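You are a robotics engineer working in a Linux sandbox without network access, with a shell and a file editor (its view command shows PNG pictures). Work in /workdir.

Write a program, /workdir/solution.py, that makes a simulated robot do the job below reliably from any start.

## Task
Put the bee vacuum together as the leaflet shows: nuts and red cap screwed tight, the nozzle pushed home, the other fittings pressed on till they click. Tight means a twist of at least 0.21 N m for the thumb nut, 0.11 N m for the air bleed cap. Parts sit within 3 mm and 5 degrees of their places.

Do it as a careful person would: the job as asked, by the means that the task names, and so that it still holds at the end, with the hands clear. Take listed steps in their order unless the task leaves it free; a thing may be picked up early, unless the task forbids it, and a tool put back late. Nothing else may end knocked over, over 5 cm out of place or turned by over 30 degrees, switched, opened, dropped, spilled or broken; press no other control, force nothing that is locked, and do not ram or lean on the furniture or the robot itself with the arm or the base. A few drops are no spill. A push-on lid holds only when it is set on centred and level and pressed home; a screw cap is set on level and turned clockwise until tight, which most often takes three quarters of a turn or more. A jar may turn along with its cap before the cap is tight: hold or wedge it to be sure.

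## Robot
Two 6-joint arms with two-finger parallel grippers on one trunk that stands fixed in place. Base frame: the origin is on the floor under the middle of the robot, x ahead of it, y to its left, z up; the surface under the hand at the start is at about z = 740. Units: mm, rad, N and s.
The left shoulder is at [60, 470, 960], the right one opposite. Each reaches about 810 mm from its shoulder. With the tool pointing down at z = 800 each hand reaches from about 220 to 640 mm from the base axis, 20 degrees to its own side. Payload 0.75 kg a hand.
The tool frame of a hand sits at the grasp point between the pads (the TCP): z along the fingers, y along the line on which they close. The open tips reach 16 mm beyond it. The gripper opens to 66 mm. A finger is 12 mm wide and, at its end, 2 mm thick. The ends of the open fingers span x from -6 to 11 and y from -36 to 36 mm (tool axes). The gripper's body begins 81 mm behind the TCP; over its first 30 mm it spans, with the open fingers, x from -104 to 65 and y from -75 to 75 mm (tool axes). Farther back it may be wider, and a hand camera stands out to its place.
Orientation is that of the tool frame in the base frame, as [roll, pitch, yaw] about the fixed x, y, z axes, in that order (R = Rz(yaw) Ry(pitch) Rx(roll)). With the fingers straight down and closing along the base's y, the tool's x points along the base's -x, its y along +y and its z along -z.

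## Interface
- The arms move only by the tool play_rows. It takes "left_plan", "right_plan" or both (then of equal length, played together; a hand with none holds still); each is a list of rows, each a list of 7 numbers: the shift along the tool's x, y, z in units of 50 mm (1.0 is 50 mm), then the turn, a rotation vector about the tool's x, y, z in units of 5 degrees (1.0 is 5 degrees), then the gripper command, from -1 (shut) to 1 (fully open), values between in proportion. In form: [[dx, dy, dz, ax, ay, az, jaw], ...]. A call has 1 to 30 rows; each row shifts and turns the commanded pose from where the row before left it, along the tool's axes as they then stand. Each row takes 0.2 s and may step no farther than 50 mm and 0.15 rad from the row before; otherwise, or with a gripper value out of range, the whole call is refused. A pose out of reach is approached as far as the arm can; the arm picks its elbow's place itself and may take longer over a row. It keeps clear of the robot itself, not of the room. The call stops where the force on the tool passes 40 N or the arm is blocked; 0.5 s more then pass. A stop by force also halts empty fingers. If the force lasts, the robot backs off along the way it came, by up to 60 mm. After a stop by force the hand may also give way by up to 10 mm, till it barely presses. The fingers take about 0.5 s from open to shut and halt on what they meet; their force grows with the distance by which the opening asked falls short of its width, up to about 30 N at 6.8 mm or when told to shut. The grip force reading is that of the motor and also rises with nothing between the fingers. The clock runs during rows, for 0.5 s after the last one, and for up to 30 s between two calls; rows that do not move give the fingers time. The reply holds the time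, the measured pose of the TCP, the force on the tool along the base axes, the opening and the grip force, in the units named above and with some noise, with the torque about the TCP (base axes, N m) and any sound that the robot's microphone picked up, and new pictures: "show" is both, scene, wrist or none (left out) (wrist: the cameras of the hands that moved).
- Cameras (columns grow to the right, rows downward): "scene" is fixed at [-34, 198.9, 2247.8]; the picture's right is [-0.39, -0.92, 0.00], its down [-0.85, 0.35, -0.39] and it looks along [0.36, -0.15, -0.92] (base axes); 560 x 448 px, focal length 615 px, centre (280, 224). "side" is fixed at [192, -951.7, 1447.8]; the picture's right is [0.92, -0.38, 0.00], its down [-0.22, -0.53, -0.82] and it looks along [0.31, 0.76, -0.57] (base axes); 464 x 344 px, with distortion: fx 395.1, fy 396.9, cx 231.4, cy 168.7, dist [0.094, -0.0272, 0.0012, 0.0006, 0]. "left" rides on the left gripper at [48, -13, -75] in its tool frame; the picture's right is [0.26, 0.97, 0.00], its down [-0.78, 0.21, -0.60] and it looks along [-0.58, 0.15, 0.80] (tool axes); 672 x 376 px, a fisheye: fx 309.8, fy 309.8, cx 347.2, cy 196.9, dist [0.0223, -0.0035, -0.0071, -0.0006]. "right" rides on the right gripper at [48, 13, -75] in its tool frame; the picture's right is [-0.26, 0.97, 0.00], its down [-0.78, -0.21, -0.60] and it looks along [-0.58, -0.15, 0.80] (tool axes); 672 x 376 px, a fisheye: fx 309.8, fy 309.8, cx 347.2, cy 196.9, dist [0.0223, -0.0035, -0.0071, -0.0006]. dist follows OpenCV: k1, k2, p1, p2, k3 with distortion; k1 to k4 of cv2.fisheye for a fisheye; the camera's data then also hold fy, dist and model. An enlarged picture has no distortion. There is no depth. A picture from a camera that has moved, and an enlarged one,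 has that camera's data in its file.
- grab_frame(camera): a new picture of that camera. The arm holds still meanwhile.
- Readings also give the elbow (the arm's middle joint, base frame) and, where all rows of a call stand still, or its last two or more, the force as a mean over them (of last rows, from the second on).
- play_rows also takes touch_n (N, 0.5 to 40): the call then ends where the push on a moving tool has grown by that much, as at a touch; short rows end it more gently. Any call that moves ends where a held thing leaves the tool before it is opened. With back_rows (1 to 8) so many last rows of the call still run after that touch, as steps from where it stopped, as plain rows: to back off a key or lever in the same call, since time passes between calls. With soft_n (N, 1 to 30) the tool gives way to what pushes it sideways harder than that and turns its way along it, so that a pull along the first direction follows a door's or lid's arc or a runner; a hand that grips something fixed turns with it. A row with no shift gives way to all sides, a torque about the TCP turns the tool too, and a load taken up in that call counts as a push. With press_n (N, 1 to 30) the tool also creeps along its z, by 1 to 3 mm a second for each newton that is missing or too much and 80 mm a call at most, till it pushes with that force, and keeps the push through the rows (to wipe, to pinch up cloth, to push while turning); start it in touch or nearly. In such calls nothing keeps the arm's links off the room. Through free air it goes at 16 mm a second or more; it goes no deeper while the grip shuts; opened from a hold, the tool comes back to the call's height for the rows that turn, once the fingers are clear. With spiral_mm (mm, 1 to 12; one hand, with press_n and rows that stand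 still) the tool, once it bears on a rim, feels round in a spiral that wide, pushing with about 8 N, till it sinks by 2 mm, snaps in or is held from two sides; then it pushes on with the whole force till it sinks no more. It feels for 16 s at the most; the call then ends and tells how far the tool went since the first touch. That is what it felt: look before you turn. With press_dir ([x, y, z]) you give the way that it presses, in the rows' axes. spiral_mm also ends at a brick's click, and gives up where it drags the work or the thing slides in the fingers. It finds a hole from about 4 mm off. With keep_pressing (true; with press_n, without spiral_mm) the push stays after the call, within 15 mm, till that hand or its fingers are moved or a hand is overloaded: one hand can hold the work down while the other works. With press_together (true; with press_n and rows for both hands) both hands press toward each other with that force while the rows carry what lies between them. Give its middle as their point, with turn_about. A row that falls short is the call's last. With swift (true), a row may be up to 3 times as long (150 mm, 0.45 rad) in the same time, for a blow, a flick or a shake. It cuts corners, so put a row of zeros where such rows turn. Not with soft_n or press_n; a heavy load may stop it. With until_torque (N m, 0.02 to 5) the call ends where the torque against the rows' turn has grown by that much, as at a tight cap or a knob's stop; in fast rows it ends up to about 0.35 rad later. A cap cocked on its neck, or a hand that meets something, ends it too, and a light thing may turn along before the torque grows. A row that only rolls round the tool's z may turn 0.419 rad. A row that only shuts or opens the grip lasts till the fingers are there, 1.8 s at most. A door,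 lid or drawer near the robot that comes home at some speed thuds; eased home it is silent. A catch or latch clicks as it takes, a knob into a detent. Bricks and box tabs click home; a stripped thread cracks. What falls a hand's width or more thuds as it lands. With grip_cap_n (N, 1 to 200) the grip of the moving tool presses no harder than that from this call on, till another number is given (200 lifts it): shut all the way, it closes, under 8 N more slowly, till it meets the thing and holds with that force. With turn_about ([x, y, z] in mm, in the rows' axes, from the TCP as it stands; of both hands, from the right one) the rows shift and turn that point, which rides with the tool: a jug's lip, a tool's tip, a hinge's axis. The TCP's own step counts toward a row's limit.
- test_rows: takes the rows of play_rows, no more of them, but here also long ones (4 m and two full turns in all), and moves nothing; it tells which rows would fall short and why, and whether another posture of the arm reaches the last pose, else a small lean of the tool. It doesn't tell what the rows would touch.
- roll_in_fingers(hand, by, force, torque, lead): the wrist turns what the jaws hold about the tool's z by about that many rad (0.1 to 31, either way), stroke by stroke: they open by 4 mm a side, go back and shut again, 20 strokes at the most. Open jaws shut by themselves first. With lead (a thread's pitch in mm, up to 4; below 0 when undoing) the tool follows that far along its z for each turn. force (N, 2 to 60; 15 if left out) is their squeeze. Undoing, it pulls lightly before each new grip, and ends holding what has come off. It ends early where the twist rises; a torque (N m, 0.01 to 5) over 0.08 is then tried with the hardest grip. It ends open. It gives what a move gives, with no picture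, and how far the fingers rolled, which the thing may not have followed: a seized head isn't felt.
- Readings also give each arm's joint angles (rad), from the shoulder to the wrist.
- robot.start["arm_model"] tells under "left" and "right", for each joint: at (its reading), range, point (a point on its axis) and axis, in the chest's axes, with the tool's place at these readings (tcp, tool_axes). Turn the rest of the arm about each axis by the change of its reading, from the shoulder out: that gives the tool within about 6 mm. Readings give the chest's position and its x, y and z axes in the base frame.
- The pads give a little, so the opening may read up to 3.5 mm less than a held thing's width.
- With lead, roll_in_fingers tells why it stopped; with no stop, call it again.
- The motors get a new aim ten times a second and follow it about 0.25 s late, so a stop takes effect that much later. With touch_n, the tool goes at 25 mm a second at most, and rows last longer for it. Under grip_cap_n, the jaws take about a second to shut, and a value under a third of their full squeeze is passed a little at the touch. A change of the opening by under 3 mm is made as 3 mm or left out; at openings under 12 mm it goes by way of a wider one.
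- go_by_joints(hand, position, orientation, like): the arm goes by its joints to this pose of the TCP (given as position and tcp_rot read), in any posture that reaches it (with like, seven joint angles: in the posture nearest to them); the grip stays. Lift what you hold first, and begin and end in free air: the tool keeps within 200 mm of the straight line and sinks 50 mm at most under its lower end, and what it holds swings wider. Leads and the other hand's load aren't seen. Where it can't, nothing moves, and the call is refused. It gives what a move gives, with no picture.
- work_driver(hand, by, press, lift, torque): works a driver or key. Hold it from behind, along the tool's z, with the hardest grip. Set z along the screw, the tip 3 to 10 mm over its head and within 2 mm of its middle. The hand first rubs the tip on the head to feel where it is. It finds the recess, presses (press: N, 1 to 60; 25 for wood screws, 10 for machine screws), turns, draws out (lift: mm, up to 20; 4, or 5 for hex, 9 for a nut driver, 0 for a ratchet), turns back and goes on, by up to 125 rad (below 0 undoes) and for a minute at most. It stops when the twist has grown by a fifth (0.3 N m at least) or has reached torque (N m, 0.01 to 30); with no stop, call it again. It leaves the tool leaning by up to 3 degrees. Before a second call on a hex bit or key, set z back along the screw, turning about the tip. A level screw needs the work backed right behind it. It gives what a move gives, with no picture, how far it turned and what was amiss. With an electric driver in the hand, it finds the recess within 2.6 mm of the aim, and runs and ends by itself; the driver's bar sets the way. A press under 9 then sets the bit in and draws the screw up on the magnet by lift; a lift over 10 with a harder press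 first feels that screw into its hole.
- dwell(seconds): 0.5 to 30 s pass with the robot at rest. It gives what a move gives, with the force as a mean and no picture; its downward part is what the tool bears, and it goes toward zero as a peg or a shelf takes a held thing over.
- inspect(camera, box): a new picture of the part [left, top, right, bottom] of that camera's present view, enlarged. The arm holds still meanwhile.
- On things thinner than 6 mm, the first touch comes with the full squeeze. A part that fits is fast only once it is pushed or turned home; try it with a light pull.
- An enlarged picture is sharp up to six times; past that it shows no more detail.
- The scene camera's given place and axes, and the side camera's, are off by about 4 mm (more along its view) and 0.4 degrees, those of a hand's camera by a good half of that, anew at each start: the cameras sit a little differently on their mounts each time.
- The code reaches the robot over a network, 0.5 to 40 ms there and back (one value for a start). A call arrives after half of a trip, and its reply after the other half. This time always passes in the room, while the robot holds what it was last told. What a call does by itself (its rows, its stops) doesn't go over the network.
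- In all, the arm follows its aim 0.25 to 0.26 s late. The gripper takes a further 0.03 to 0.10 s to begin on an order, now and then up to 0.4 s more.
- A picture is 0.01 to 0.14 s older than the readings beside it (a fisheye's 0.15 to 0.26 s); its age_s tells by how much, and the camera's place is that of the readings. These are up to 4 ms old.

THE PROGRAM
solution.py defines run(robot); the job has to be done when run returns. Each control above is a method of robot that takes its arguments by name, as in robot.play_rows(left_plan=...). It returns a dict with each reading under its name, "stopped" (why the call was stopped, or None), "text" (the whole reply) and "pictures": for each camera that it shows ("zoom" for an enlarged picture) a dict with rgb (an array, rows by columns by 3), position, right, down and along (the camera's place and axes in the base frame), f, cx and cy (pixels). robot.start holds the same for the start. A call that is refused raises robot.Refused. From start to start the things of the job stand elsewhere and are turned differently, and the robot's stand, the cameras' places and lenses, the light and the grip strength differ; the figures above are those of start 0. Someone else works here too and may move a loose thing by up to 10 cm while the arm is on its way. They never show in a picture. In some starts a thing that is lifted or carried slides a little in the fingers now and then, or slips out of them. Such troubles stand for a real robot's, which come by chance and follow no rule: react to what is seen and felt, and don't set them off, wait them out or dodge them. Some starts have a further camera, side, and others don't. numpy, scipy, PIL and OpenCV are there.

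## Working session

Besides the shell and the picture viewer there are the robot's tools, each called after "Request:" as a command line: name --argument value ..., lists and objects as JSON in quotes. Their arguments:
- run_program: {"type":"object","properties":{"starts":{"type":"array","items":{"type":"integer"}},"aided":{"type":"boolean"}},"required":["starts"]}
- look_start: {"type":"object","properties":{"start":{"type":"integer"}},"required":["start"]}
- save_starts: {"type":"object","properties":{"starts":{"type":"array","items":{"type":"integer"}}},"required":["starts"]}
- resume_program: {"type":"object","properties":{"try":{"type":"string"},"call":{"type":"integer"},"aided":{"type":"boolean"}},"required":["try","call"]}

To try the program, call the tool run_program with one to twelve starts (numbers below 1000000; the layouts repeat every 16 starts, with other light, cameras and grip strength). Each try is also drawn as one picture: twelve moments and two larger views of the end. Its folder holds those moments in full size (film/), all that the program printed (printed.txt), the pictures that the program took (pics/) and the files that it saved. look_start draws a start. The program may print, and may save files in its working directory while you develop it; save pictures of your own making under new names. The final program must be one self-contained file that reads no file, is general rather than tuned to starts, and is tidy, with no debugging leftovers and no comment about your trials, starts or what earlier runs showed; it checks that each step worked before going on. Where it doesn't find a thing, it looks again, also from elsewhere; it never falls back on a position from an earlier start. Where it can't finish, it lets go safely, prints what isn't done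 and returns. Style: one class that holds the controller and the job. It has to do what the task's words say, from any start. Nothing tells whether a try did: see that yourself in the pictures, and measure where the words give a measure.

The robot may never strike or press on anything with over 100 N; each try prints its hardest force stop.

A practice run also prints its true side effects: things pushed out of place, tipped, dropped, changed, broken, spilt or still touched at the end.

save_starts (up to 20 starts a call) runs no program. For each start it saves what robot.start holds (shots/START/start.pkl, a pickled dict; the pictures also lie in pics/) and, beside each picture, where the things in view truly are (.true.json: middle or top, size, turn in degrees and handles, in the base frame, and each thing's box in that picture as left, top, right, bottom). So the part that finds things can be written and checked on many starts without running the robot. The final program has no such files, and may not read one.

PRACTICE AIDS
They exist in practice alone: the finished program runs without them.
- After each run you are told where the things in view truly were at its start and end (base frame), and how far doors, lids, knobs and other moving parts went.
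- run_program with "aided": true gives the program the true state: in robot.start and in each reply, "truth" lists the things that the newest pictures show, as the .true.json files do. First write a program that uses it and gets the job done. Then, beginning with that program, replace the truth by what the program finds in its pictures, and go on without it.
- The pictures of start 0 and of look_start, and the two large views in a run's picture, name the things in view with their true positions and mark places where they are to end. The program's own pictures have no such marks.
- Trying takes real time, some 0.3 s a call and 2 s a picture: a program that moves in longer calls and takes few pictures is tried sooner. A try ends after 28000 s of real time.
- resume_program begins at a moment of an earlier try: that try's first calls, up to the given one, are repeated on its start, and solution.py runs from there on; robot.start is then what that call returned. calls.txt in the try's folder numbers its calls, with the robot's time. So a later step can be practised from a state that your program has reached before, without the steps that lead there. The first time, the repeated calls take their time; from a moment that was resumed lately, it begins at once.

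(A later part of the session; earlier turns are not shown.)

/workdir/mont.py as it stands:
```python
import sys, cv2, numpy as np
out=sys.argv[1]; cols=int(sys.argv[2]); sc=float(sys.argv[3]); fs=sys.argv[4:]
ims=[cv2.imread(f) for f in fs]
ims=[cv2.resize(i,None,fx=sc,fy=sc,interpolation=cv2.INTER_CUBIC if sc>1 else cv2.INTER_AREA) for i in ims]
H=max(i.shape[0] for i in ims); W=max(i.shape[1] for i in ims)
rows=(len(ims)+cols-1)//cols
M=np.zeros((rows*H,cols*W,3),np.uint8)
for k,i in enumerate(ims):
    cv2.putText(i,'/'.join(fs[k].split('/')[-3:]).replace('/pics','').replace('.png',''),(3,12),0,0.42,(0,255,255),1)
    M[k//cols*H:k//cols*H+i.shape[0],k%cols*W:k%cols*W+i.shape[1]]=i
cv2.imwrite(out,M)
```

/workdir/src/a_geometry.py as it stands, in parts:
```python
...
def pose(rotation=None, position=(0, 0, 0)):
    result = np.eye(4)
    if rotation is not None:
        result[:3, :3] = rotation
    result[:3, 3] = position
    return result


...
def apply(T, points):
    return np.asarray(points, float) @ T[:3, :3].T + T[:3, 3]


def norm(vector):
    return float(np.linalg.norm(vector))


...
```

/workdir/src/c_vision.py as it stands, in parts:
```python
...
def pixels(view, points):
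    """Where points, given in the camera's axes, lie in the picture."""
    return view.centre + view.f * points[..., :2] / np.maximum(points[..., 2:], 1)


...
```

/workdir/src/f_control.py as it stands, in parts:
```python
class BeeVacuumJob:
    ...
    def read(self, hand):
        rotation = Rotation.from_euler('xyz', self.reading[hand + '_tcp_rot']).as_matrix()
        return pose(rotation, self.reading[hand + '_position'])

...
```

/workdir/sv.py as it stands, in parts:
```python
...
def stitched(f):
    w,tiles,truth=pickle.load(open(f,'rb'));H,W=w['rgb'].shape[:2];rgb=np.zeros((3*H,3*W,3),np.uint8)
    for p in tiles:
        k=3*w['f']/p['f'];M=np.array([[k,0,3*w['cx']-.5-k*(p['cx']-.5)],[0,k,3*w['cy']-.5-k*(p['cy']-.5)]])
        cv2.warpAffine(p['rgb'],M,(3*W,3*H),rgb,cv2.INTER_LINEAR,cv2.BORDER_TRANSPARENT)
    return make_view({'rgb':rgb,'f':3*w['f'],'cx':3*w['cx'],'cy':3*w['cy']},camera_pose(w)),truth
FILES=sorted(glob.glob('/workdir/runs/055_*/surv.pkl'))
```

```bash
cd /workdir && cat src/g_handling.py src/h_screwing.py
```

```text
    # ------------------------------------------------------------ planning grasps

    def merit(self, hand, T, opening, obstacles, lift, way=(0, 0, 1)):
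        """How well the hand works at pose T and up to lift from it along a way; under 0 it can't."""
        poses, room = (T, pose(None, lift * np.array(way)) @ T, T @ at(z=-45)), 25.0
        for P in poses:
            room = min(room, hand_room(hand, P, opening, obstacles))
            if room < 4:
                return room
        return 4 + (room - 3) * np.exp(-0.5 * max(strain(hand, P) for P in poses))

    def plan(self, thing, place, tilts, hands=HANDS, lift=20):
        """The hand, grasp and poses by which the thing best gets to a place, or None. Without tilts any grasp will do."""
        kind, obstacles, plans = thing.kind, self.obstacles(thing), []
        for hand in hands:
            loose = [(grasp, 0) for grasp in TUBE_GRASPS] if kind == 'elbow' else grasps(hand, kind, ANY_TILT)
            for grasp, tilt in grasps(hand, kind, tilts) if tilts else loose:
                take, start = max(((self.merit(hand, T @ grasp, opening_for(kind, grasp), obstacles, 25), T)
                                   for T in alike(kind, thing.T)), key=lambda option: option[0])
                if take < LEAST_MERIT:
                    continue
                put, end = max(((self.merit(hand, T @ grasp, width_for(kind, grasp) + 3, obstacles, lift, T[:3, 2]), T)
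                                for T in alike(kind, place)), key=lambda option: option[0])
                if put >= LEAST_MERIT:
                    plans.append(Record(hand=hand, grasp=grasp, start=start, end=end, tilt=tilt,
                                        merit=np.log((take - 4) * (put - 4)) - 0.03 * tilt))
        return max(plans, key=lambda plan: plan.merit, default=None)

    # ------------------------------------------------------------ taking and placing

    def approach(self, hand, thing, grasp, opening):
        """Brings the open fingers round a thing, looking twice on the way."""
        clear = free_of(SHAPES[thing.kind], grasp, opening)
        self.take_turn(hand)
        self.arms[hand].opening = opening
        self.travel(hand, thing.T @ grasp @ at(z=-clear - 45))
        if not self.look_at(hand, thing, 25):
            raise RuntimeError(f'the {thing.kind} is not where it was seen')
        if self.merit(hand, thing.T @ grasp, opening, self.obstacles(thing), 20) < 1:
            raise RuntimeError(f'the {thing.kind} cannot be taken as planned')
        self.glide(hand, thing.T @ grasp @ at(z=-clear))
        if not self.look_at(hand, thing, 6):
            raise RuntimeError(f'the {thing.kind} is not where it was seen')
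        self.settle(hand, thing.T @ grasp @ at(z=-clear), 1.5, 2.5)
        self.glide(hand, thing.T @ grasp, 12)
        if self.settle(hand, thing.T @ grasp, 0.9, 0.9) > 3:
            raise RuntimeError(f'the fingers do not get round the {thing.kind}')

    def take(self, hand, thing, grasp):
        arm, width = self.arms[hand], width_for(thing.kind, grasp)
        self.approach(hand, thing, grasp, opening_for(thing.kind, grasp))
        self.grip(hand, 0)
        if not width - 6 < self.width(hand) < width + 3:
            raise RuntimeError(f'the fingers shut to {self.width(hand)} mm on the {thing.kind}')
        arm.held, arm.grasp = thing, inv(thing.T) @ self.tool(hand)
        arm.grasp = pose(None, (grasp[:3, 3] - arm.grasp[:3, 3]) @ grasp[:3, 1] * grasp[:3, 1]) @ arm.grasp
        self.glide(hand, raised(self.goal(hand), 25), 10)
        self.check_hold(hand)

    def check_hold(self, hand, view=None):
        """Sees how the held thing sits in the fingers."""
        arm = self.arms[hand]
        thing, shape = arm.held, SHAPES[arm.held.kind]
        thing.T = self.tool(hand) @ inv(arm.grasp)
        view = view or self.look(hand, self.points_of(thing), 6)
        T = view.tool @ inv(arm.grasp)
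        doubt = (2, 2, 2, 0.05, 0.05, 0.05)
        found = best_fit(view, shape, T, doubt, [view.fingers])
        if found.share < 0.85:
            pinch = view.tool @ PINCH
            slides = [pinch @ step((x, 0, z, 0, swing, 0)) @ inv(pinch) @ T for x in span(6, 1) for z in span(6, 1)
                      for swing in span(14, 2) * DEG]
            slid = best_fit(view, shape, search(view, shape, T, np.array(slides), [view.fingers])[0], doubt, [view.fingers])
            found = slid if slid.share > found.share + 0.05 else found
        if found.share < GOOD_SHARE:
            raise RuntimeError(f'the {thing.kind} is not seen in the fingers')
        arm.grasp, thing.T = inv(found.T) @ view.tool, found.T

    def let_go(self, hand, rise=40):
        """Opens the fingers as far as there is room for, and draws them back."""
        arm = self.arms[hand]
        thing, T, width = arm.held, self.tool(hand), self.width(hand)
        obstacles = self.obstacles()
        arm.held = None
        self.grip(hand, next((min(66, width + more) for more in (18, 14, 10, 7)
                              if hand_room(hand, T, width + more, obstacles) > 6), min(66, width + 5)))
        self.glide(hand, self.goal(hand) @ at(z=-rise), 14)

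    def line_up(self, hand, base, seat, before):
        """Holds the part so far before its seat, by what the hand's camera sees of it and of the base.

        Returns the part's pose at the seat."""
        arm = self.arms[hand]
        seen = PARTS[arm.held.kind].wide or base.kind == 'board'  # these were sighted beforehand
        for _ in range(3):
            self.check_hold(hand)
            seen |= self.look_at(hand, base, 5)
            if not seen:
                raise RuntimeError(f'the {base.kind} is not where it was seen')
            place = base.seen @ inv(base.seat) @ seat
            T = place @ at(z=before) @ arm.grasp
            far = norm(self.tool(hand)[:3, 3] - T[:3, 3])
            if far > 2:
                self.glide(hand, T, 8)
            if far < 12:
                break
        self.settle(hand, T, 0.5, 1.5, inv(arm.grasp)[:3, 3], place[:3, :3])
        return place

    def insert(self, hand, base, seat, entry, force):
        """Brings the held part into a seat, feeling round where it lands on the rim. Returns how far it stays short."""
        arm = self.arms[hand]
        self.travel(hand, base.T @ inv(base.seat) @ seat @ at(z=entry + 22) @ arm.grasp)
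        for aside in FEELING_ROUND:
            place = self.line_up(hand, base, seat @ at(*aside), entry + 3)
            short = self.press(hand, place @ arm.grasp, force, -place[:3, 2], entry)
            if short < entry - 2.5:
                return short
            self.glide(hand, place @ at(z=entry + 8) @ arm.grasp, 8)
        raise RuntimeError(f'the {arm.held.kind} does not enter its seat')

    def measure(self, hand, thing):
        """Sees a part that has been put on, together with the can. Returns its pose on the can, or None."""
        self.look_at_can(hand)
        found = self.find_in(self.look(hand, self.points_of(thing), 8), thing, 5, 0 if PARTS[thing.kind].round else 0.1,
                             (5, 5, 5, 0.1, 0.1, 0.1))
        if found.share < GOOD_SHARE:
            return None
        thing.T = found.T
        return inv(self.can_as_seen()) @ found.T

    def sight(self, hand, base, T):
        """Looks at a base with the empty hand from where it will bring a part that hides it."""
        self.take_turn(hand)
        self.arms[hand].opening = 66
        self.travel(hand, T)
        if not self.look_at(hand, base, 20):
            raise RuntimeError(f'the {base.kind} is not where it was seen')

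    def deck(self):
        """The part by which the can is seen and moved."""
        plate = self.thing('plate')
        return plate if plate.built else self.thing('can')

    def look_at_can(self, hand, within=5, lean=0.008):
        return self.look_at(hand, self.deck(), within, lean=lean)

    def can_as_seen(self):
        return self.deck().seen @ inv(self.deck().T) @ self.thing('can').T

    # ------------------------------------------------------------ shifting parts on the table

    def footprints(self, *without):
        """Middle and radius of all that stands on the table."""
        discs = [disc_of(SHAPES[thing.kind], thing.T) for thing in self.things
                 if not any(thing is other for other in without) and (not thing.built or thing.kind == 'can')]
        return np.array(discs + [disc_of(shape, T) for shape, T in self.fixtures])

    def table_room(self, points, *without):
        """How far each of these points of the table is from the nearest thing."""
        discs = self.footprints(*without)
        return (np.linalg.norm(points[:, None] - discs[:, :2], axis=2) - discs[:, 2]).min(1)

    def table_points(self, margin):
        """A grid of points that lie at least so far inside the part of the table that is known to be there."""
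        grid = np.array([(x, y) for x in range(200, 700, 20) for y in range(-700, 700, 20)], float)
        return grid[[cv2.pointPolygonTest(self.table, tuple(p), True) > margin for p in grid]]

    def set_down(self, hand, end):
        """Stands the held thing at this pose on the table, or the elbow on the peg."""
        arm = self.arms[hand]
        thing = arm.held
        if thing.kind == 'elbow':
            board = self.thing('board')
            self.insert(hand, board, inv(board.T) @ end, 16, 3)
        else:
            self.travel(hand, raised(end @ arm.grasp, 15))
            self.check_hold(hand)
            self.press(hand, end @ arm.grasp, 2)
        self.let_go(hand, 50)
        thing.T = upright(thing.T, end[2, 3]) @ (LEAN_ON_PEG if thing.kind == 'elbow' else ORIGIN)

    def free_spots(self, thing, taker):
        """Poses at which the thing can stand while a hand takes it anew, the likeliest first."""
        if thing.kind == 'elbow':
            return [self.thing('board').T @ PEG @ at(yaw=turn * DEG) for turn in range(0, 360, 20)]
        radius = disc_of(SHAPES[thing.kind], thing.T)[2]
        spots = self.table_points(radius)
        room = self.table_room(spots, thing) - radius
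        spots, room = spots[room > 12], room[room > 12]
        away = {hand: np.linalg.norm(spots - shoulder(hand)[:2], axis=1) for hand in HANDS}
        giver = min(HANDS, key=lambda hand: norm(thing.T[:3, 3] - shoulder(hand)))
        cost = (np.maximum(away[taker] - 520, 0) + 0.6 * np.maximum(away[giver] - 560, 0) - np.minimum(room, 70)
                + 0.05 * np.linalg.norm(spots - thing.T[:2, 3], axis=1))
        return [at(x, y, TABLE) for x, y in spots[np.argsort(cost)[:12:3]]]

    def staging(self, thing, place):
        """A plan that brings the thing to a spot from which it can be put in its place."""
        spec, options = PARTS[thing.kind], []
        for taker in HANDS:
            for spot in self.free_spots(thing, taker):
                thing.T, was = spot @ (LEAN_ON_PEG if thing.kind == 'elbow' else ORIGIN), thing.T
                second = self.plan(thing, place, spec.tilts, [taker], spec.entry + 22)
                thing.T = was
                first = second and self.plan(thing, spot, None, lift=38 if thing.kind == 'elbow' else 20)
                if first:
                    options.append((first.merit + second.merit, first))
        return max(options, key=lambda option: option[0], default=(0, None))[1]

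    def fetch(self, thing, seat):
        """Takes a thing so that it can be put in its seat, if need be by way of another spot.

        Returns the hand and the seat, turned as suits that hand."""
        spec, can = PARTS[thing.kind], self.thing('can')
        for _ in range(3):
            direct = self.plan(thing, can.T @ seat, spec.tilts, HANDS, spec.entry + 22)
            plan = direct or self.staging(thing, can.T @ seat)
            if not plan:
                break
            turned_seat = inv(can.T) @ plan.end
            if direct and spec.wide:
                self.sight(plan.hand, self.deck(), raised(plan.end @ plan.grasp, 70))
            if not direct and thing.kind == 'elbow':
                board = self.thing('board')
                self.sight(plan.hand, board, board.T @ pose(down(), (20, 0, 120)))
                plan.end = upright(at(*apply(board.T, PEG[:3, 3]), yaw_of(plan.end)))
            thing.T = plan.start
            self.take(plan.hand, thing, plan.grasp)
            if direct:
                return plan.hand, turned_seat
            self.set_down(plan.hand, plan.end)
        raise RuntimeError(f'no hand can bring the {thing.kind} to its place')

    # ------------------------------------------------------------ moving the can

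    def can_path(self, target):
        start = self.thing('can').T
        shift, turn = (target[:3, 3] - start[:3, 3]) * (1, 1, 0), wrap(yaw_of(target) - yaw_of(start))
        count = 2 + int(max(norm(shift), 100 * abs(turn)) / 15)
        return [pose(None, s * shift) @ start @ at(yaw=s * turn) for s in np.linspace(0, 1, count)]

    def move_can(self, target):
        """Slides the can over the table, in as many pulls as it takes."""
        can = self.thing('can')
        for _ in range(6):
            way = gap(can.T, target)
            if norm(way[:2]) < 10 and abs(way[5]) < 8 * DEG:
                return
            path, options = self.can_path(target), []
            obstacles = self.obstacles(*[thing for thing in self.things if thing.built])
            for hand in HANDS:
                for grasp in LUG_GRASPS:
                    merits, last = [], joints(hand, can.T @ grasp)
                    for T in path:
                        merit, q = self.merit(hand, T @ grasp, 46, obstacles, 40), joints(hand, T @ grasp)
                        if merit < 6 or abs(q - last).max() > 1:
                            break
                        merits.append(merit)
                        last = q
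                    if len(merits) > 1:
                        options.append((len(merits) + min(merits) / 30 - grasp[2, 2], len(merits), hand, grasp))
            if not options:
                break
            _, count, hand, grasp = max(options, key=lambda option: option[0])
            self.approach(hand, can, grasp, 46)
            self.grip(hand, 0)
            grasp, poses = inv(can.T) @ raised(self.goal(hand), 3), self.can_path(path[count - 1])
            self.haul(hand, [joints(hand, between(A, B, s) @ grasp) for A, B in zip(poses, poses[1:]) for s in (0.5, 1)])
            self.move_thing(can, upright(self.tool(hand) @ inv(grasp), can.T[2, 3]))
            self.let_go(hand, 90)
            if not self.look_at(hand, can, 30, 0.4):
                raise RuntimeError('the can is not where it was put')
        raise RuntimeError('the can could not be brought to its place')

    # ------------------------------------------------------------ threads

    def twist(self, hand):
        """The torque with which the hand turns clockwise, seen from above."""
        return self.reading[hand + '_wrist_torque'][2]

    def wound_back(self, hand, T):
        """Tool pose T, rolled to where a stroke begins."""
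        return T @ at(yaw=-STROKE / 2 - joints(hand, T)[5])

    def start_thread(self, hand, seat):
        """Sets the held part on its thread and turns it till it withstands a light pull. Tells whether it met a stop."""
        arm, can = self.arms[hand], self.thing('can')
        thing = arm.held
        entry = PARTS[thing.kind].entry
        for _ in range(5):
            seat = inv(can.T) @ self.wound_back(hand, can.T @ seat @ arm.grasp) @ inv(arm.grasp)
            seat = upright(at(*seat[:3, 3]) @ pose(seat[:3, :3]))
            self.travel(hand, raised(can.T @ seat @ arm.grasp, entry + 20))
            self.press(hand, self.line_up(hand, self.deck(), seat, entry + 3) @ arm.grasp, 3, keep=True)
            stopped = self.roll(hand, STROKE, 0.2, until_torque=PARTS[thing.kind].tight)
            low = self.tool(hand)
            self.glide(hand, raised(low, 7), 3)
            self.check_hold(hand)
            self.look_at_can(hand, 8, 0.05)
            place = inv(self.can_as_seen() @ seat) @ thing.T
            self.trace(place)
            if place[2, 3] < entry + 2:
                self.glide(hand, low, 3)
                arm.held = None
                self.build_in(thing, seat)
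                self.grip(hand, PARTS[thing.kind].width + 16)
                return stopped
            self.glide(hand, raised(low, 25), 10)
            self.roll(hand, -STROKE)
        raise RuntimeError(f'the {thing.kind} does not take on its thread')

    def stroke(self, hand, thing):
        """Takes a new grip on a part that is on its thread and turns it on. Tells whether it met a stop."""
        spec = PARTS[thing.kind]
        self.roll(hand, -STROKE / 2 - self.angles(hand)[5])
        if not self.look_at(hand, thing, 6):
            raise RuntimeError(f'the {thing.kind} is not on its thread')
        T = self.wound_back(hand, pose(down(), apply(thing.T, (0, 0, spec.pinch))) @ at(z=-10))
        self.follow(hand, [joints(hand, T)] * 2)
        self.settle(hand, T, 0.9, 1.5, (0, 0, 10))
        self.grip(hand, 0)
        if abs(self.width(hand) - spec.width + 1.5) > 3:
            raise RuntimeError(f'the fingers shut to {self.width(hand)} mm on the {thing.kind}')
        return self.roll(hand, STROKE, 0.25, until_torque=spec.tight)

    def tighten(self, hand, thing):
        """Turns a part on until the wrist feels well over the twist that counts as tight."""
        spec = PARTS[thing.kind]
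        for _ in range(12):
            if self.stroke(hand, thing):
                while self.twist(hand) < 1.5 * spec.tight + WRIST_FRICTION and self.angles(hand)[5] < 2.85:
                    self.roll(hand, 0.1, 0.05)
                    self.trace(hand)
            twist = self.twist(hand)
            self.roll(hand, -min(max(twist, 0), 0.5))
            self.grip(hand, spec.width + 16)
            if twist >= 1.5 * spec.tight + WRIST_FRICTION:
                return
        raise RuntimeError(f'the {thing.kind} does not get tight')
```

```bash
cd /workdir && cat dev.py sv.py off.py dry.py; cat solution.py
```

```text
"""development wrapper: logging, overlays, checkpoints"""
import glob,pickle,time,os,sys,traceback,json
SRC=''.join(open(f).read() for f in sorted(glob.glob('/workdir/src/*.py')))
exec(compile(SRC,'/workdir/job.py','exec'))
np.set_printoptions(precision=2,suppress=True,linewidth=200)
NAMES={'vacuum can':'can','mesh catch cage':'cage','seal ring':'ring','vacuum top plate':'plate','fan filter':'filter','suction nozzle':'nozzle','catch cage top':'cage top','thumb nut':'nut','air bleed cap':'cap','fan motor':'motor','exhaust muffler':'muffler','battery pack':'battery','inlet elbow':'elbow'}
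CENTRE={'can':(0,13.5,68),'plate':(0,13.5,13.2),'cage':(0,0,50),'cage top':(0,0,11),'ring':(0,0,4),'nut':(0,0,8),'cap':(0,0,8),'filter':(0,0,9),'motor':(0,0,37.5),'battery':(0,0,25),'muffler':(0,0,13),'nozzle':(0,0,45),'elbow':(0,-28.5,34.5)}
def true_pose(t):
    k=NAMES[t['name']];R=rot(z=t['yaw']*DEG)
    if k=='elbow': R=R@(rot(x=t['tilt']*DEG) if t['tilt']<50 else rot(y=t['tilt']*DEG))
    if k=='nozzle': R=rot(y=-np.pi/2)
    return pose(R,t['centre'])@pose(None,-np.array(CENTRE[k]))
class Proxy:
    def __init__(s,robot): s.r=robot;s.n=0;s.start=robot.start;s.Refused=robot.Refused;s.truth={};s.note(robot.start)
    def note(s,r):
        if r.get('truth'):
            seen={}
            for t in r['truth']:
                if t['name'] in NAMES: seen.setdefault(NAMES[t['name']],[]).append(t)
            s.truth.update(seen);s.fresh=seen
    def __getattr__(s,name):
        f=getattr(s.r,name)
        def g(**k):
            r=f(**k);s.n+=1;s.note(r)
            extra=[l for l in r['text'].split('\n') if not l.startswith(('clock','left_','right_','chest','left joints','right joints','truth','picture','saved')) and l.strip()] if name not in('inspect','grab_frame') else []
            if extra: print(f'  [{s.n} {name}]',' | '.join(extra)[:400])
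            return r
        return g
_best_fit=best_fit;FITS=[]
def best_fit(view,shape,T,doubt,blockers=()):
    r=_best_fit(view,shape,T,doubt,blockers);name=next((n for n,s in SHAPES.items() if s is shape),'other')
    if not hasattr(view,'id'): view.id=len(FITS);FITS.append(0);view.fits={}
    view.fits[name]=(shape,r,blockers);im=view.rgb.copy()
    for i,(n,(sh,rr,bl)) in enumerate(view.fits.items()):
        P,u,nn=visible_edges(view,sh,rr.T,bl)
        if len(u):
            ro=sh.rough*view.f/norm(apply(rr.T,P.mean(0))-view.camera[:3,3]);d,w=nearest_edges(view,u,nn,3+1.5*ro)
            for p,dd,ww in zip(u,d,w): cv2.circle(im,(int(p[0]*16),int(p[1]*16)),22,(0,255,0) if abs(dd)<1.3+1.3*ro and ww>0 else (255,0,255),-1,cv2.LINE_AA,4)
        cv2.putText(im,'%s %.2f %d'%(n,rr.share,rr.count),(4,40+18*i),0,.6,(255,255,0),2)
    os.makedirs('ov',exist_ok=True);cv2.imwrite('ov/%03d.jpg'%view.id,im[...,::-1]);r.id=view.id
    if VERBOSE: print('    fit ov%03d %s %.2f n%d'%(view.id,name,r.share,r.count),r.T[:3,3].round(1),'lean %.1f'%(lean_of(r.T)/DEG))
    return r
VERBOSE=0;LOG=None
class Dev(BeeVacuumJob):
    base=0
    def truth_survey(s):
        rng=np.random.default_rng(0);sh=np.r_[rng.normal(0,6,2),0]
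        s.robot.grab_frame(camera='scene')
        for k,ts in s.robot.truth.items():
            for t in ts:
                T=pose(None,sh+np.r_[rng.normal(0,2,2),0])@true_pose(t)
                if k not in('elbow','nozzle'): T=upright(T,TABLE)
                s.things.append(Record(kind=k,T=T,built=k=='can',seat=ORIGIN))
        s.mark_table()
    def mark_table(s):
        s.table=cv2.convexHull(np.vstack([s.points_of(t)[:,:2] for t in s.things]).astype(np.float32))
    def add_board(s):
        s.things.append(Record(kind='board',T=upright(s.thing('nozzle').T@inv(CRADLE),TABLE),built=False,seat=ORIGIN))
    def held_truth(s,h,tag=''):
        th=s.arms[h].held;s.robot.grab_frame(camera=h);t=s.robot.truth[th.kind][0];T=s.tool(h)@inv(s.arms[h].grasp)
        print('   held',tag,'true',t['centre'],t['yaw'],t['tilt'],'mine',apply(T,CENTRE[th.kind]).round(1),'%.1f %.1f'%(yaw_of(T)/DEG,lean_of(T)/DEG))
    def compare(s,*kinds,fresh=False):
        if fresh: s.robot.grab_frame(camera='scene')
        for th in s.things:
            if (kinds and th.kind not in kinds) or th.kind not in s.robot.truth: continue
            c=apply(th.T,CENTRE[th.kind]);t=min(s.robot.truth[th.kind],key=lambda t:norm(c-t['centre']))
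            print('   truth',th.kind,t['centre'],'yaw',t['yaw'],'tilt',t['tilt'],'mine-true',c-t['centre'],'' if PARTS[th.kind].round else 'dyaw %.1f'%(wrap(yaw_of(th.T)-t['yaw']*DEG)/DEG))
    def trace(s,*a):
        if isinstance(a[0],str) and len(a)==1: print('     q5 %.2f twist'%s.angles(a[0])[5],s.twist(a[0]));return
        if len(a)==1: print('   trace',a[0][:3,3],'lean %.1f'%(lean_of(a[0])/DEG));return
        h,T,depth,push,felt=a
        if VERBOSE: print('     press d %.1f push %.0f felt %.1f side'%(depth,push,felt),(s.tool(h)[:2,3]-T[:2,3]).round(1),s.force(h)[:2].round(0))
    def settle(s,h,T,*a,**k):
        n=s.robot.n;s.settling=T;r=super().settle(h,T,*a,**k);s.settling=None
        if VERBOSE: print('    settle',s.robot.n-n,'left %.2f'%r)
        return r
    def plan(s,*a,**k):
        t=time.time();p=super().plan(*a,**k)
        VERBOSE>2 and print('  plan',a[0].kind,p and (p.hand,p.tilt,round(p.merit,1),p.end[:2,3]),'%.1fs'%(time.time()-t));return p
    def take(s,h,th,g):
        print(' take',th.kind,h,'at',th.T[:2,3],'tilt %.0f'%(np.arccos(-(th.T@g)[2,2])/DEG),'clock',s.reading['clock']);super().take(h,th,g)
        print('   width',s.width(h),'grasp off',gap(g,s.arms[h].grasp)*[1,1,1,1/DEG,1/DEG,1/DEG])
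    def measure(s,h,th):
        r=super().measure(h,th);print('   measured',th.kind,None if r is None else (r[:3,3].round(2),'lean %.1f'%(lean_of(r)/DEG)));return r
    def rel(s,*kinds):
        s.robot.grab_frame(camera='scene');C=true_pose(s.robot.truth['can'][0])
        for k in kinds:
            for t in s.robot.truth[k]:
                r=inv(C)@true_pose({**t,'tilt':t['tilt'] if k=='elbow' else 0})
                if norm(r[:2,3])<200: print('   TRUE on can',k,r[:3,3].round(1),'tilt',t['tilt'],'yaw %.0f'%(yaw_of(r)/DEG))
    settling=None
    def follow(s,h,path,*a,**k):
        if s.settling is None or VERBOSE<2: return super().follow(h,path,*a,**k)
        q0=s.angles(h);g0=s.arms[h].goal.copy();l0=s.arms[h].lag.copy();want=joints(h,s.settling)-q0;super().follow(h,path,*a,**k)
        print('      want',want/DEG,'cmd',(s.arms[h].goal-g0)/DEG,'got',(s.angles(h)-q0)/DEG,'miss',(s.settling[:3,3]-s.tool(h)[:3,3]).round(1),'lag',l0[:3].round(1))
    def play_rows(s,h,rows,**k):
        super().play_rows(h,rows,**k)
        if LOG is not None: LOG.append((h,joints(h,s.arms[h].aim),joints(h,s.read(h)),s.force(h),np.array(s.reading[h+'_wrist_torque'])))
    def haul(s,h,path):
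        super().haul(h,path);print('   haul',h,'left',gap(s.tool(h),forward(h,path[-1]))*[1,1,1,1/DEG,1/DEG,1/DEG],'clock',s.reading['clock'])
    def observe(s,h,P,pitch=10,turns=range(-90,91,15),dists=(220,260,300,340)):
        o=OTHER[h];pts=np.r_[HAND_BODY,[p for b in(0,25,50) for p in finger_corners(66,b)]];O=apply(s.tool(o),pts);best=[]
        for dist in dists:
            for turn in turns:
                az=np.arctan2(*(P-shoulder(h))[1::-1])+turn*DEG;R=down(az,(90-36-pitch)*DEG);cam=s.arms[h].mount
                d=R@cam[:3,2];T=pose(R,P-dist*d-R@cam[:3,3]);gapo=np.linalg.norm(apply(T,pts)[:,None]-O,axis=2).min()
                if hand_room(h,T,66,s.obstacles())>15 and gapo>70: best.append((dist+abs(turn)/3,dist,turn,gapo,T))
        _,dist,turn,g,T=min(best,key=lambda b:b[0]);print('observe',dist,turn,g);s.arms[h].opening=66
        s.travel(h,T@at(z=-60));s.glide(h,T)
    def shot(s,h,P,tag,r=25):
        v=s.look(h,P+r*np.r_[np.eye(3),-np.eye(3)],0);os.makedirs('ov',exist_ok=True);cv2.imwrite(f'ov/o_{tag}.jpg',v.rgb[...,::-1]);return v
    def snap(s,tag,P=None,r=130,cams=('side','scene')):
        P=s.thing('can').T[:3,3]+[0,0,130] if P is None else P
        for cam in cams:
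            c=s.robot.start['pictures'].get(cam)
            if c is None: continue
            d=P-c['position'];z=d@c['along'];u=c['cx']+c['f']*(d@c['right'])/z;v=c['cy']+c['f']*(d@c['down'])/z;k=c['f']*r/z;H,W=c['rgb'].shape[:2]
            p=s.robot.inspect(camera=cam,box=[int(max(0,u-k)),int(max(0,v-k)),int(min(W,u+k)),int(min(H,v+k))])['pictures']['zoom'];os.makedirs('ov',exist_ok=True);cv2.imwrite(f'ov/s_{tag}_{cam}.jpg',p['rgb'][...,::-1])
    def save(s,tag):
        n=s.base+s.robot.n;print(f'== checkpoint {tag}: call {n}, clock {s.reading["clock"]}')
        d={k:v for k,v in s.__dict__.items() if k not in('robot','reading')};d['reading']={k:v for k,v in s.reading.items() if k not in('pictures','truth')}
        pickle.dump((d,n,{k:v for k,v in s.robot.start.items() if k in('pictures','arm_model')},s.robot.truth),open(f'ck_{tag}.pkl','wb'))
    @classmethod
    def load(cls,robot,path):
        d,n,start,truth=pickle.load(open(path,'rb'));s=cls.__new__(cls);s.__dict__.update(d);s.base=n;s.robot=robot
        s.__dict__.setdefault('clicks',0);can=s.thing('can')
        for t in s.things:
            if not hasattr(t,'seat'):
                t.seat=PARTS[t.kind].seat
                if t.kind=='nut': t.seat=min(LUGS,key=lambda l:norm((can.T@l)[:2,3]-t.T[:2,3]))@t.seat
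        robot.start={**robot.start,**start};robot.truth={**truth,**robot.truth};return s
exec(open('/workdir/off.py').read())
def stitched(f):
    w,tiles,truth=pickle.load(open(f,'rb'));H,W=w['rgb'].shape[:2];rgb=np.zeros((3*H,3*W,3),np.uint8)
    for p in tiles:
        k=3*w['f']/p['f'];M=np.array([[k,0,3*w['cx']-.5-k*(p['cx']-.5)],[0,k,3*w['cy']-.5-k*(p['cy']-.5)]])
        cv2.warpAffine(p['rgb'],M,(3*W,3*H),rgb,cv2.INTER_LINEAR,cv2.BORDER_TRANSPARENT)
    return make_view({'rgb':rgb,'f':3*w['f'],'cx':3*w['cx'],'cy':3*w['cy']},camera_pose(w)),truth
FILES=sorted(glob.glob('/workdir/runs/055_*/surv.pkl'))
exec(open('/workdir/dev.py').read())
class FakeRobot:
    class Refused(Exception): pass
    start={}
def load(p): return Dev.load(Proxy(FakeRobot()),p)
def pic(path):
    j=json.load(open(path.replace('.png','.json')));j['rgb']=cv2.imread(path)[...,::-1].copy()
    return j
def hview(s,hand,path,width):
    p=pic(path);arm=s.arms[hand]
    read=joints(hand,camera_pose(p)@inv(arm.given_mount));v=make_view(p,forward(hand,read+arm.offset)@arm.mount)
    v.read,v.tool=read,forward(hand,read+arm.offset);v.fingers=(finger_model(width),v.tool);return v
"""runs solution.py until its first robot call (catches planning/syntax errors cheaply)"""
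import runpy,os
class Stop(BaseException): pass
class R:
    class Refused(Exception): pass
    start={}
    def __getattr__(s,n):
        def f(**k): raise Stop(n)
        return f
os.makedirs('/tmp/dry',exist_ok=True);os.chdir('/tmp/dry')
try: runpy.run_path('/workdir/solution.py')['run'](R())
except Stop as e: print('ok, first call',e)
exec(open('/workdir/dev.py').read())
def run(robot):
    s=Dev(Proxy(robot))
    for h in HANDS: s.park(h)
    whole=s.robot.grab_frame(camera='scene');truth=whole['truth'];whole=whole['pictures']['scene'];tiles=[]
    for top in (0,149,298):
        for left in (0,186,372):
            p=s.robot.inspect(camera='scene',box=[left,top,left+188,top+150])['pictures']['zoom'];tiles.append(p)
    pickle.dump((whole,tiles,truth),open('surv.pkl','wb'))
```

```bash
cd /workdir && cat > /tmp/a.py <<'E'
exec(open('/workdir/sv.py').read())
for i,f in enumerate(FILES):
    v,t=stitched(f); cv2.imwrite('/workdir/v/st%d.jpg'%i,v.rgb[...,::-1]); print(i,f)
print(t[0], [x['name'] for x in t])
E
python3 /tmp/a.py
```

```text
0 /workdir/runs/055_start16/surv.pkl
1 /workdir/runs/055_start17/surv.pkl
2 /workdir/runs/055_start18/surv.pkl
3 /workdir/runs/055_start19/surv.pkl
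4 /workdir/runs/055_start21/surv.pkl
5 /workdir/runs/055_start22/surv.pkl
6 /workdir/runs/055_start23/surv.pkl
7 /workdir/runs/055_start24/surv.pkl
8 /workdir/runs/055_start25/surv.pkl
9 /workdir/runs/055_start26/surv.pkl
10 /workdir/runs/055_start27/surv.pkl
11 /workdir/runs/055_start29/surv.pkl
{'name': 'vacuum can', 'centre': [409.0, -70.0, 808.0], 'size': [212.0, 192.0, 136.0], 'yaw': -69.0, 'tilt': 0, 'foot_top_z': [740.0, 877.0]} ['vacuum can', 'mesh catch cage', 'seal ring', 'vacuum top plate', 'fan filter', 'suction nozzle', 'catch cage top', 'thumb nut', 'thumb nut', 'thumb nut', 'air bleed cap', 'fan motor', 'exhaust muffler', 'battery pack', 'inlet elbow']
```

View /workdir/v/st2.jpg

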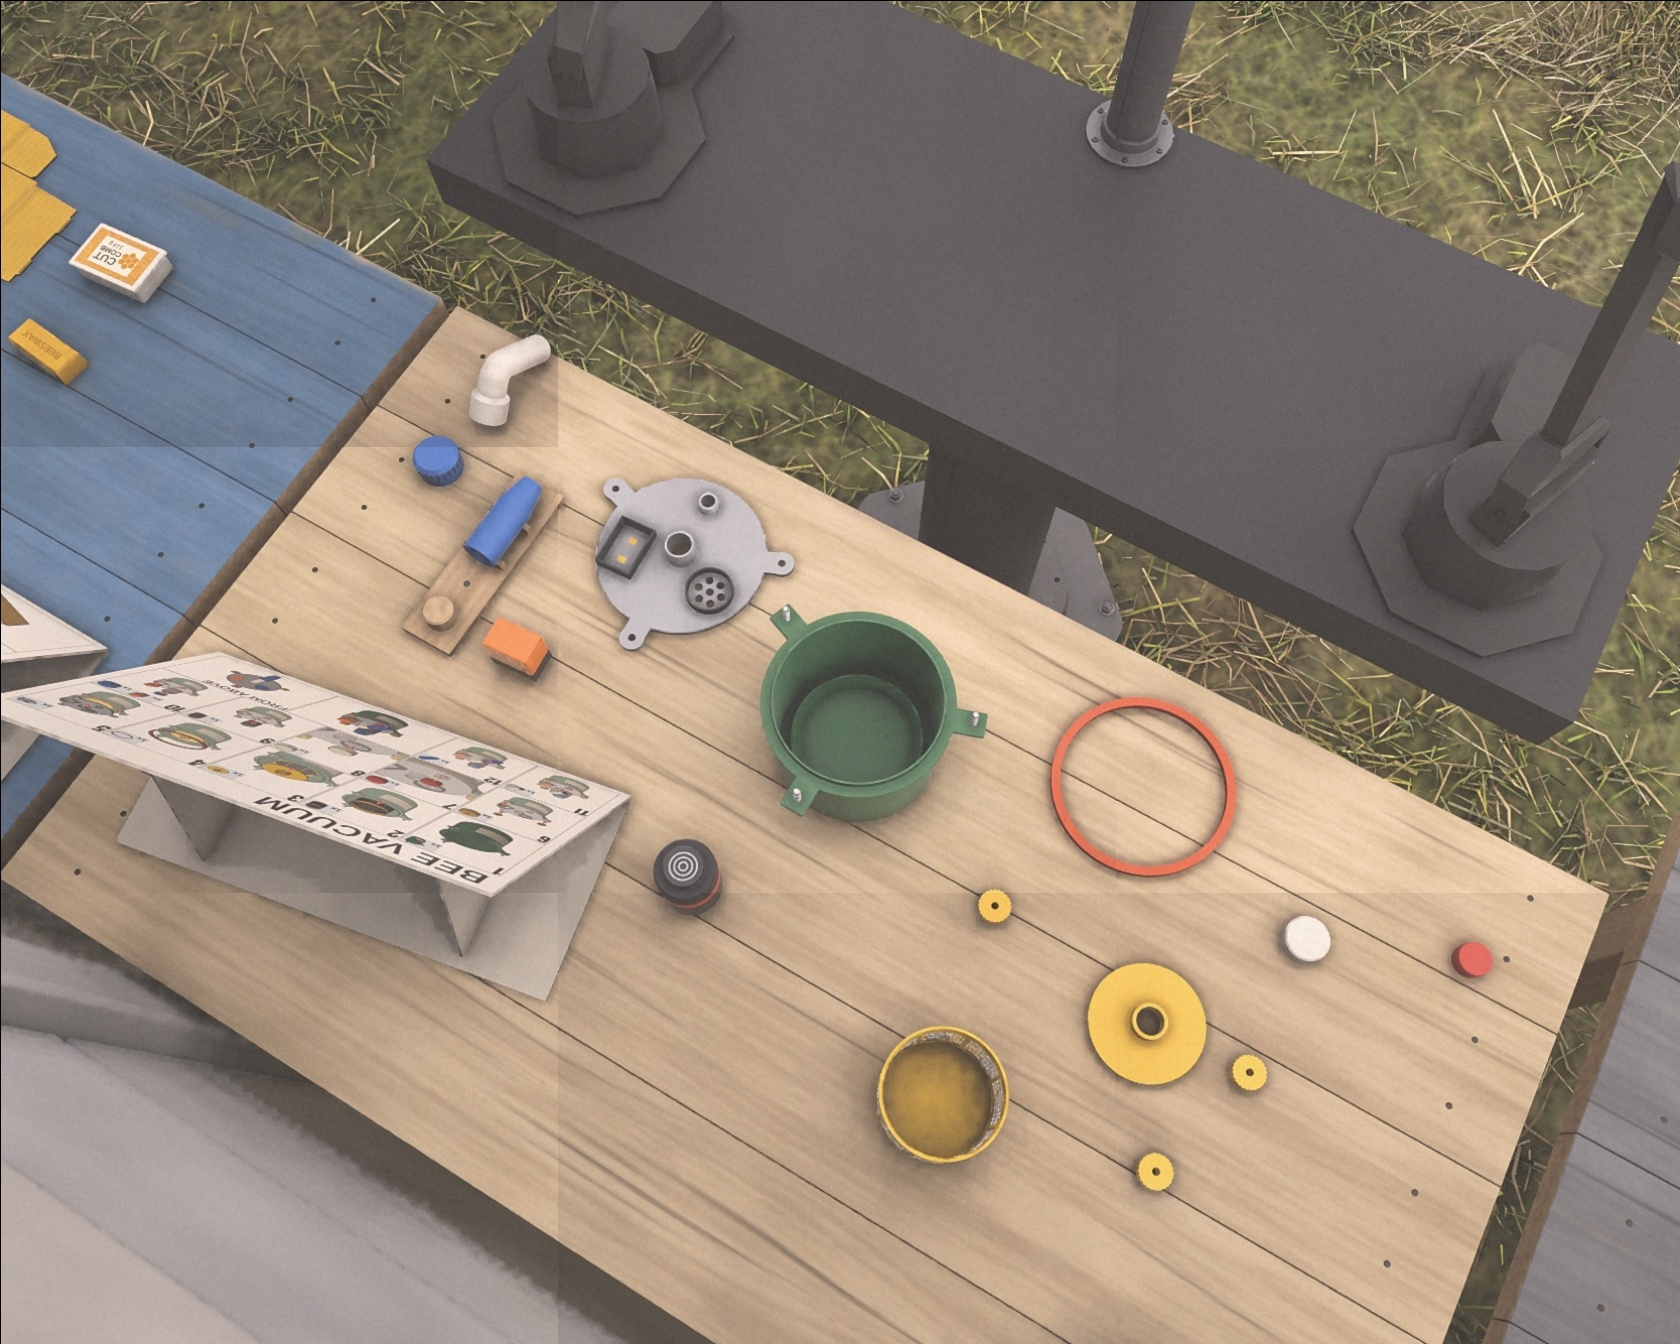

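```bash
cd /workdir && python3 mont.py v/m.jpg 3 0.38 v/st0.jpg v/st1.jpg v/st3.jpg v/st4.jpg v/st5.jpg v/st6.jpg v/st7.jpg v/st8.jpg v/st9.jpg v/st10.jpg v/st11.jpg && ls -la v/m.jpg
```

```text
-rw-r--r-- 1 agent agent 1215185 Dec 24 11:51 v/m.jpg
```

View /workdir/v/m.jpg

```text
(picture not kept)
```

```bash
cd /workdir && cat > /tmp/a.py <<'E'
exec(open('/workdir/sv.py').read())
def ray(v,uv): return v.camera[:3,:3]@np.r_[(np.array(uv)-v.centre)/v.f,1]
def onz(v,uv,z): r=ray(v,uv);return v.camera[:3,3]+r*(z-v.camera[2,3])/r[2]
S=1914/1862/0.38
data={4:((0,497),[(348,730),(520,788),(571,683),(379,620)]),7:((0,994),[(326,1174),(481,1130),(483,1017),(307,1063)]),9:((1241,994),[(1565,1143),(1727,1176),(1776,1068),(1583,1029)])}
for i,(o,c) in data.items():
    v,t=stitched(FILES[i]);uv=(np.array(c)-o)*S
    def corners(p):
        x,y,yaw,W,H,lean=p;T=at(x,y,TABLE+3,yaw)@pose(rot(y=lean))
        return apply(T,[(0,W/2,0),(0,-W/2,0),(0,-W/2,H),(0,W/2,H)])
    r=least_squares(lambda p:(pixels(v,apply(inv(v.camera),corners(p)))-uv).ravel(),[650,-300,0,380,280,.3])
    print(i,r.x[:2],r.x[2]/DEG,r.x[3:5],r.x[5]/DEG,r.fun.round(1))
    tin={4:(210,580),7:(130,1190),9:(1428,1078)}[i]
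    print('  tin',onz(v,(np.array(tin)-o)*S,790),'nozzle',[x['centre'] for x in t if 'nozzle' in x['name']])
    u=((np.array(tin)-o)*S).astype(int);cv2.imwrite(f'/workdir/v/tin{i}.jpg',cv2.resize(v.rgb[u[1]-80:u[1]+80,u[0]-80:u[0]+80,::-1],None,fx=3,fy=3,interpolation=cv2.INTER_CUBIC));print('  mm/px',norm(onz(v,u,790)-v.camera[:3,3])/v.f, 'view',v.camera[:3,3]-onz(v,u,790))
E
python3 /tmp/a.py; python3 mont.py v/m.jpg 3 1 v/tin4.jpg v/tin7.jpg v/tin9.jpg
```

```text
4 [ 665.73 -177.32] 11.373443544535107 [427.68 292.3 ] 33.52468887553778 [ 0.7 -1.9 -0.6  1.9  0.6 -1.8 -0.6  1.9]
  tin [777.19 548.75 790.  ] nozzle [[400.0, -284.0, 765.0]]
  mm/px 1.0018817350592528 view [-786.65 -808.46 1465.9 ]
7 [ 723.31 -422.53] -2.3991581830011093 [420.53 300.82] 30.23328104255369 [-0.9 -0.1  0.4  0.2 -0.4 -0.4  0.8  0.2]
  tin [829.78 254.9  790.  ] nozzle [[450.0, -584.0, 765.0]]
  mm/px 0.9248790441272043 view [-791.47 -177.71 1464.9 ]
9 [ 667.99 -229.41] -3.192452796437039 [420.81 293.23] 32.11824779735166 [-0.4 -1.2 -0.4  1.   0.4 -1.2  0.3  1.4]
  tin [776.39 352.49 790.  ] nozzle [[400.0, -484.0, 765.0]]
  mm/px 1.0206769326011915 view [-651.19 -430.33 1174.7 ]
```

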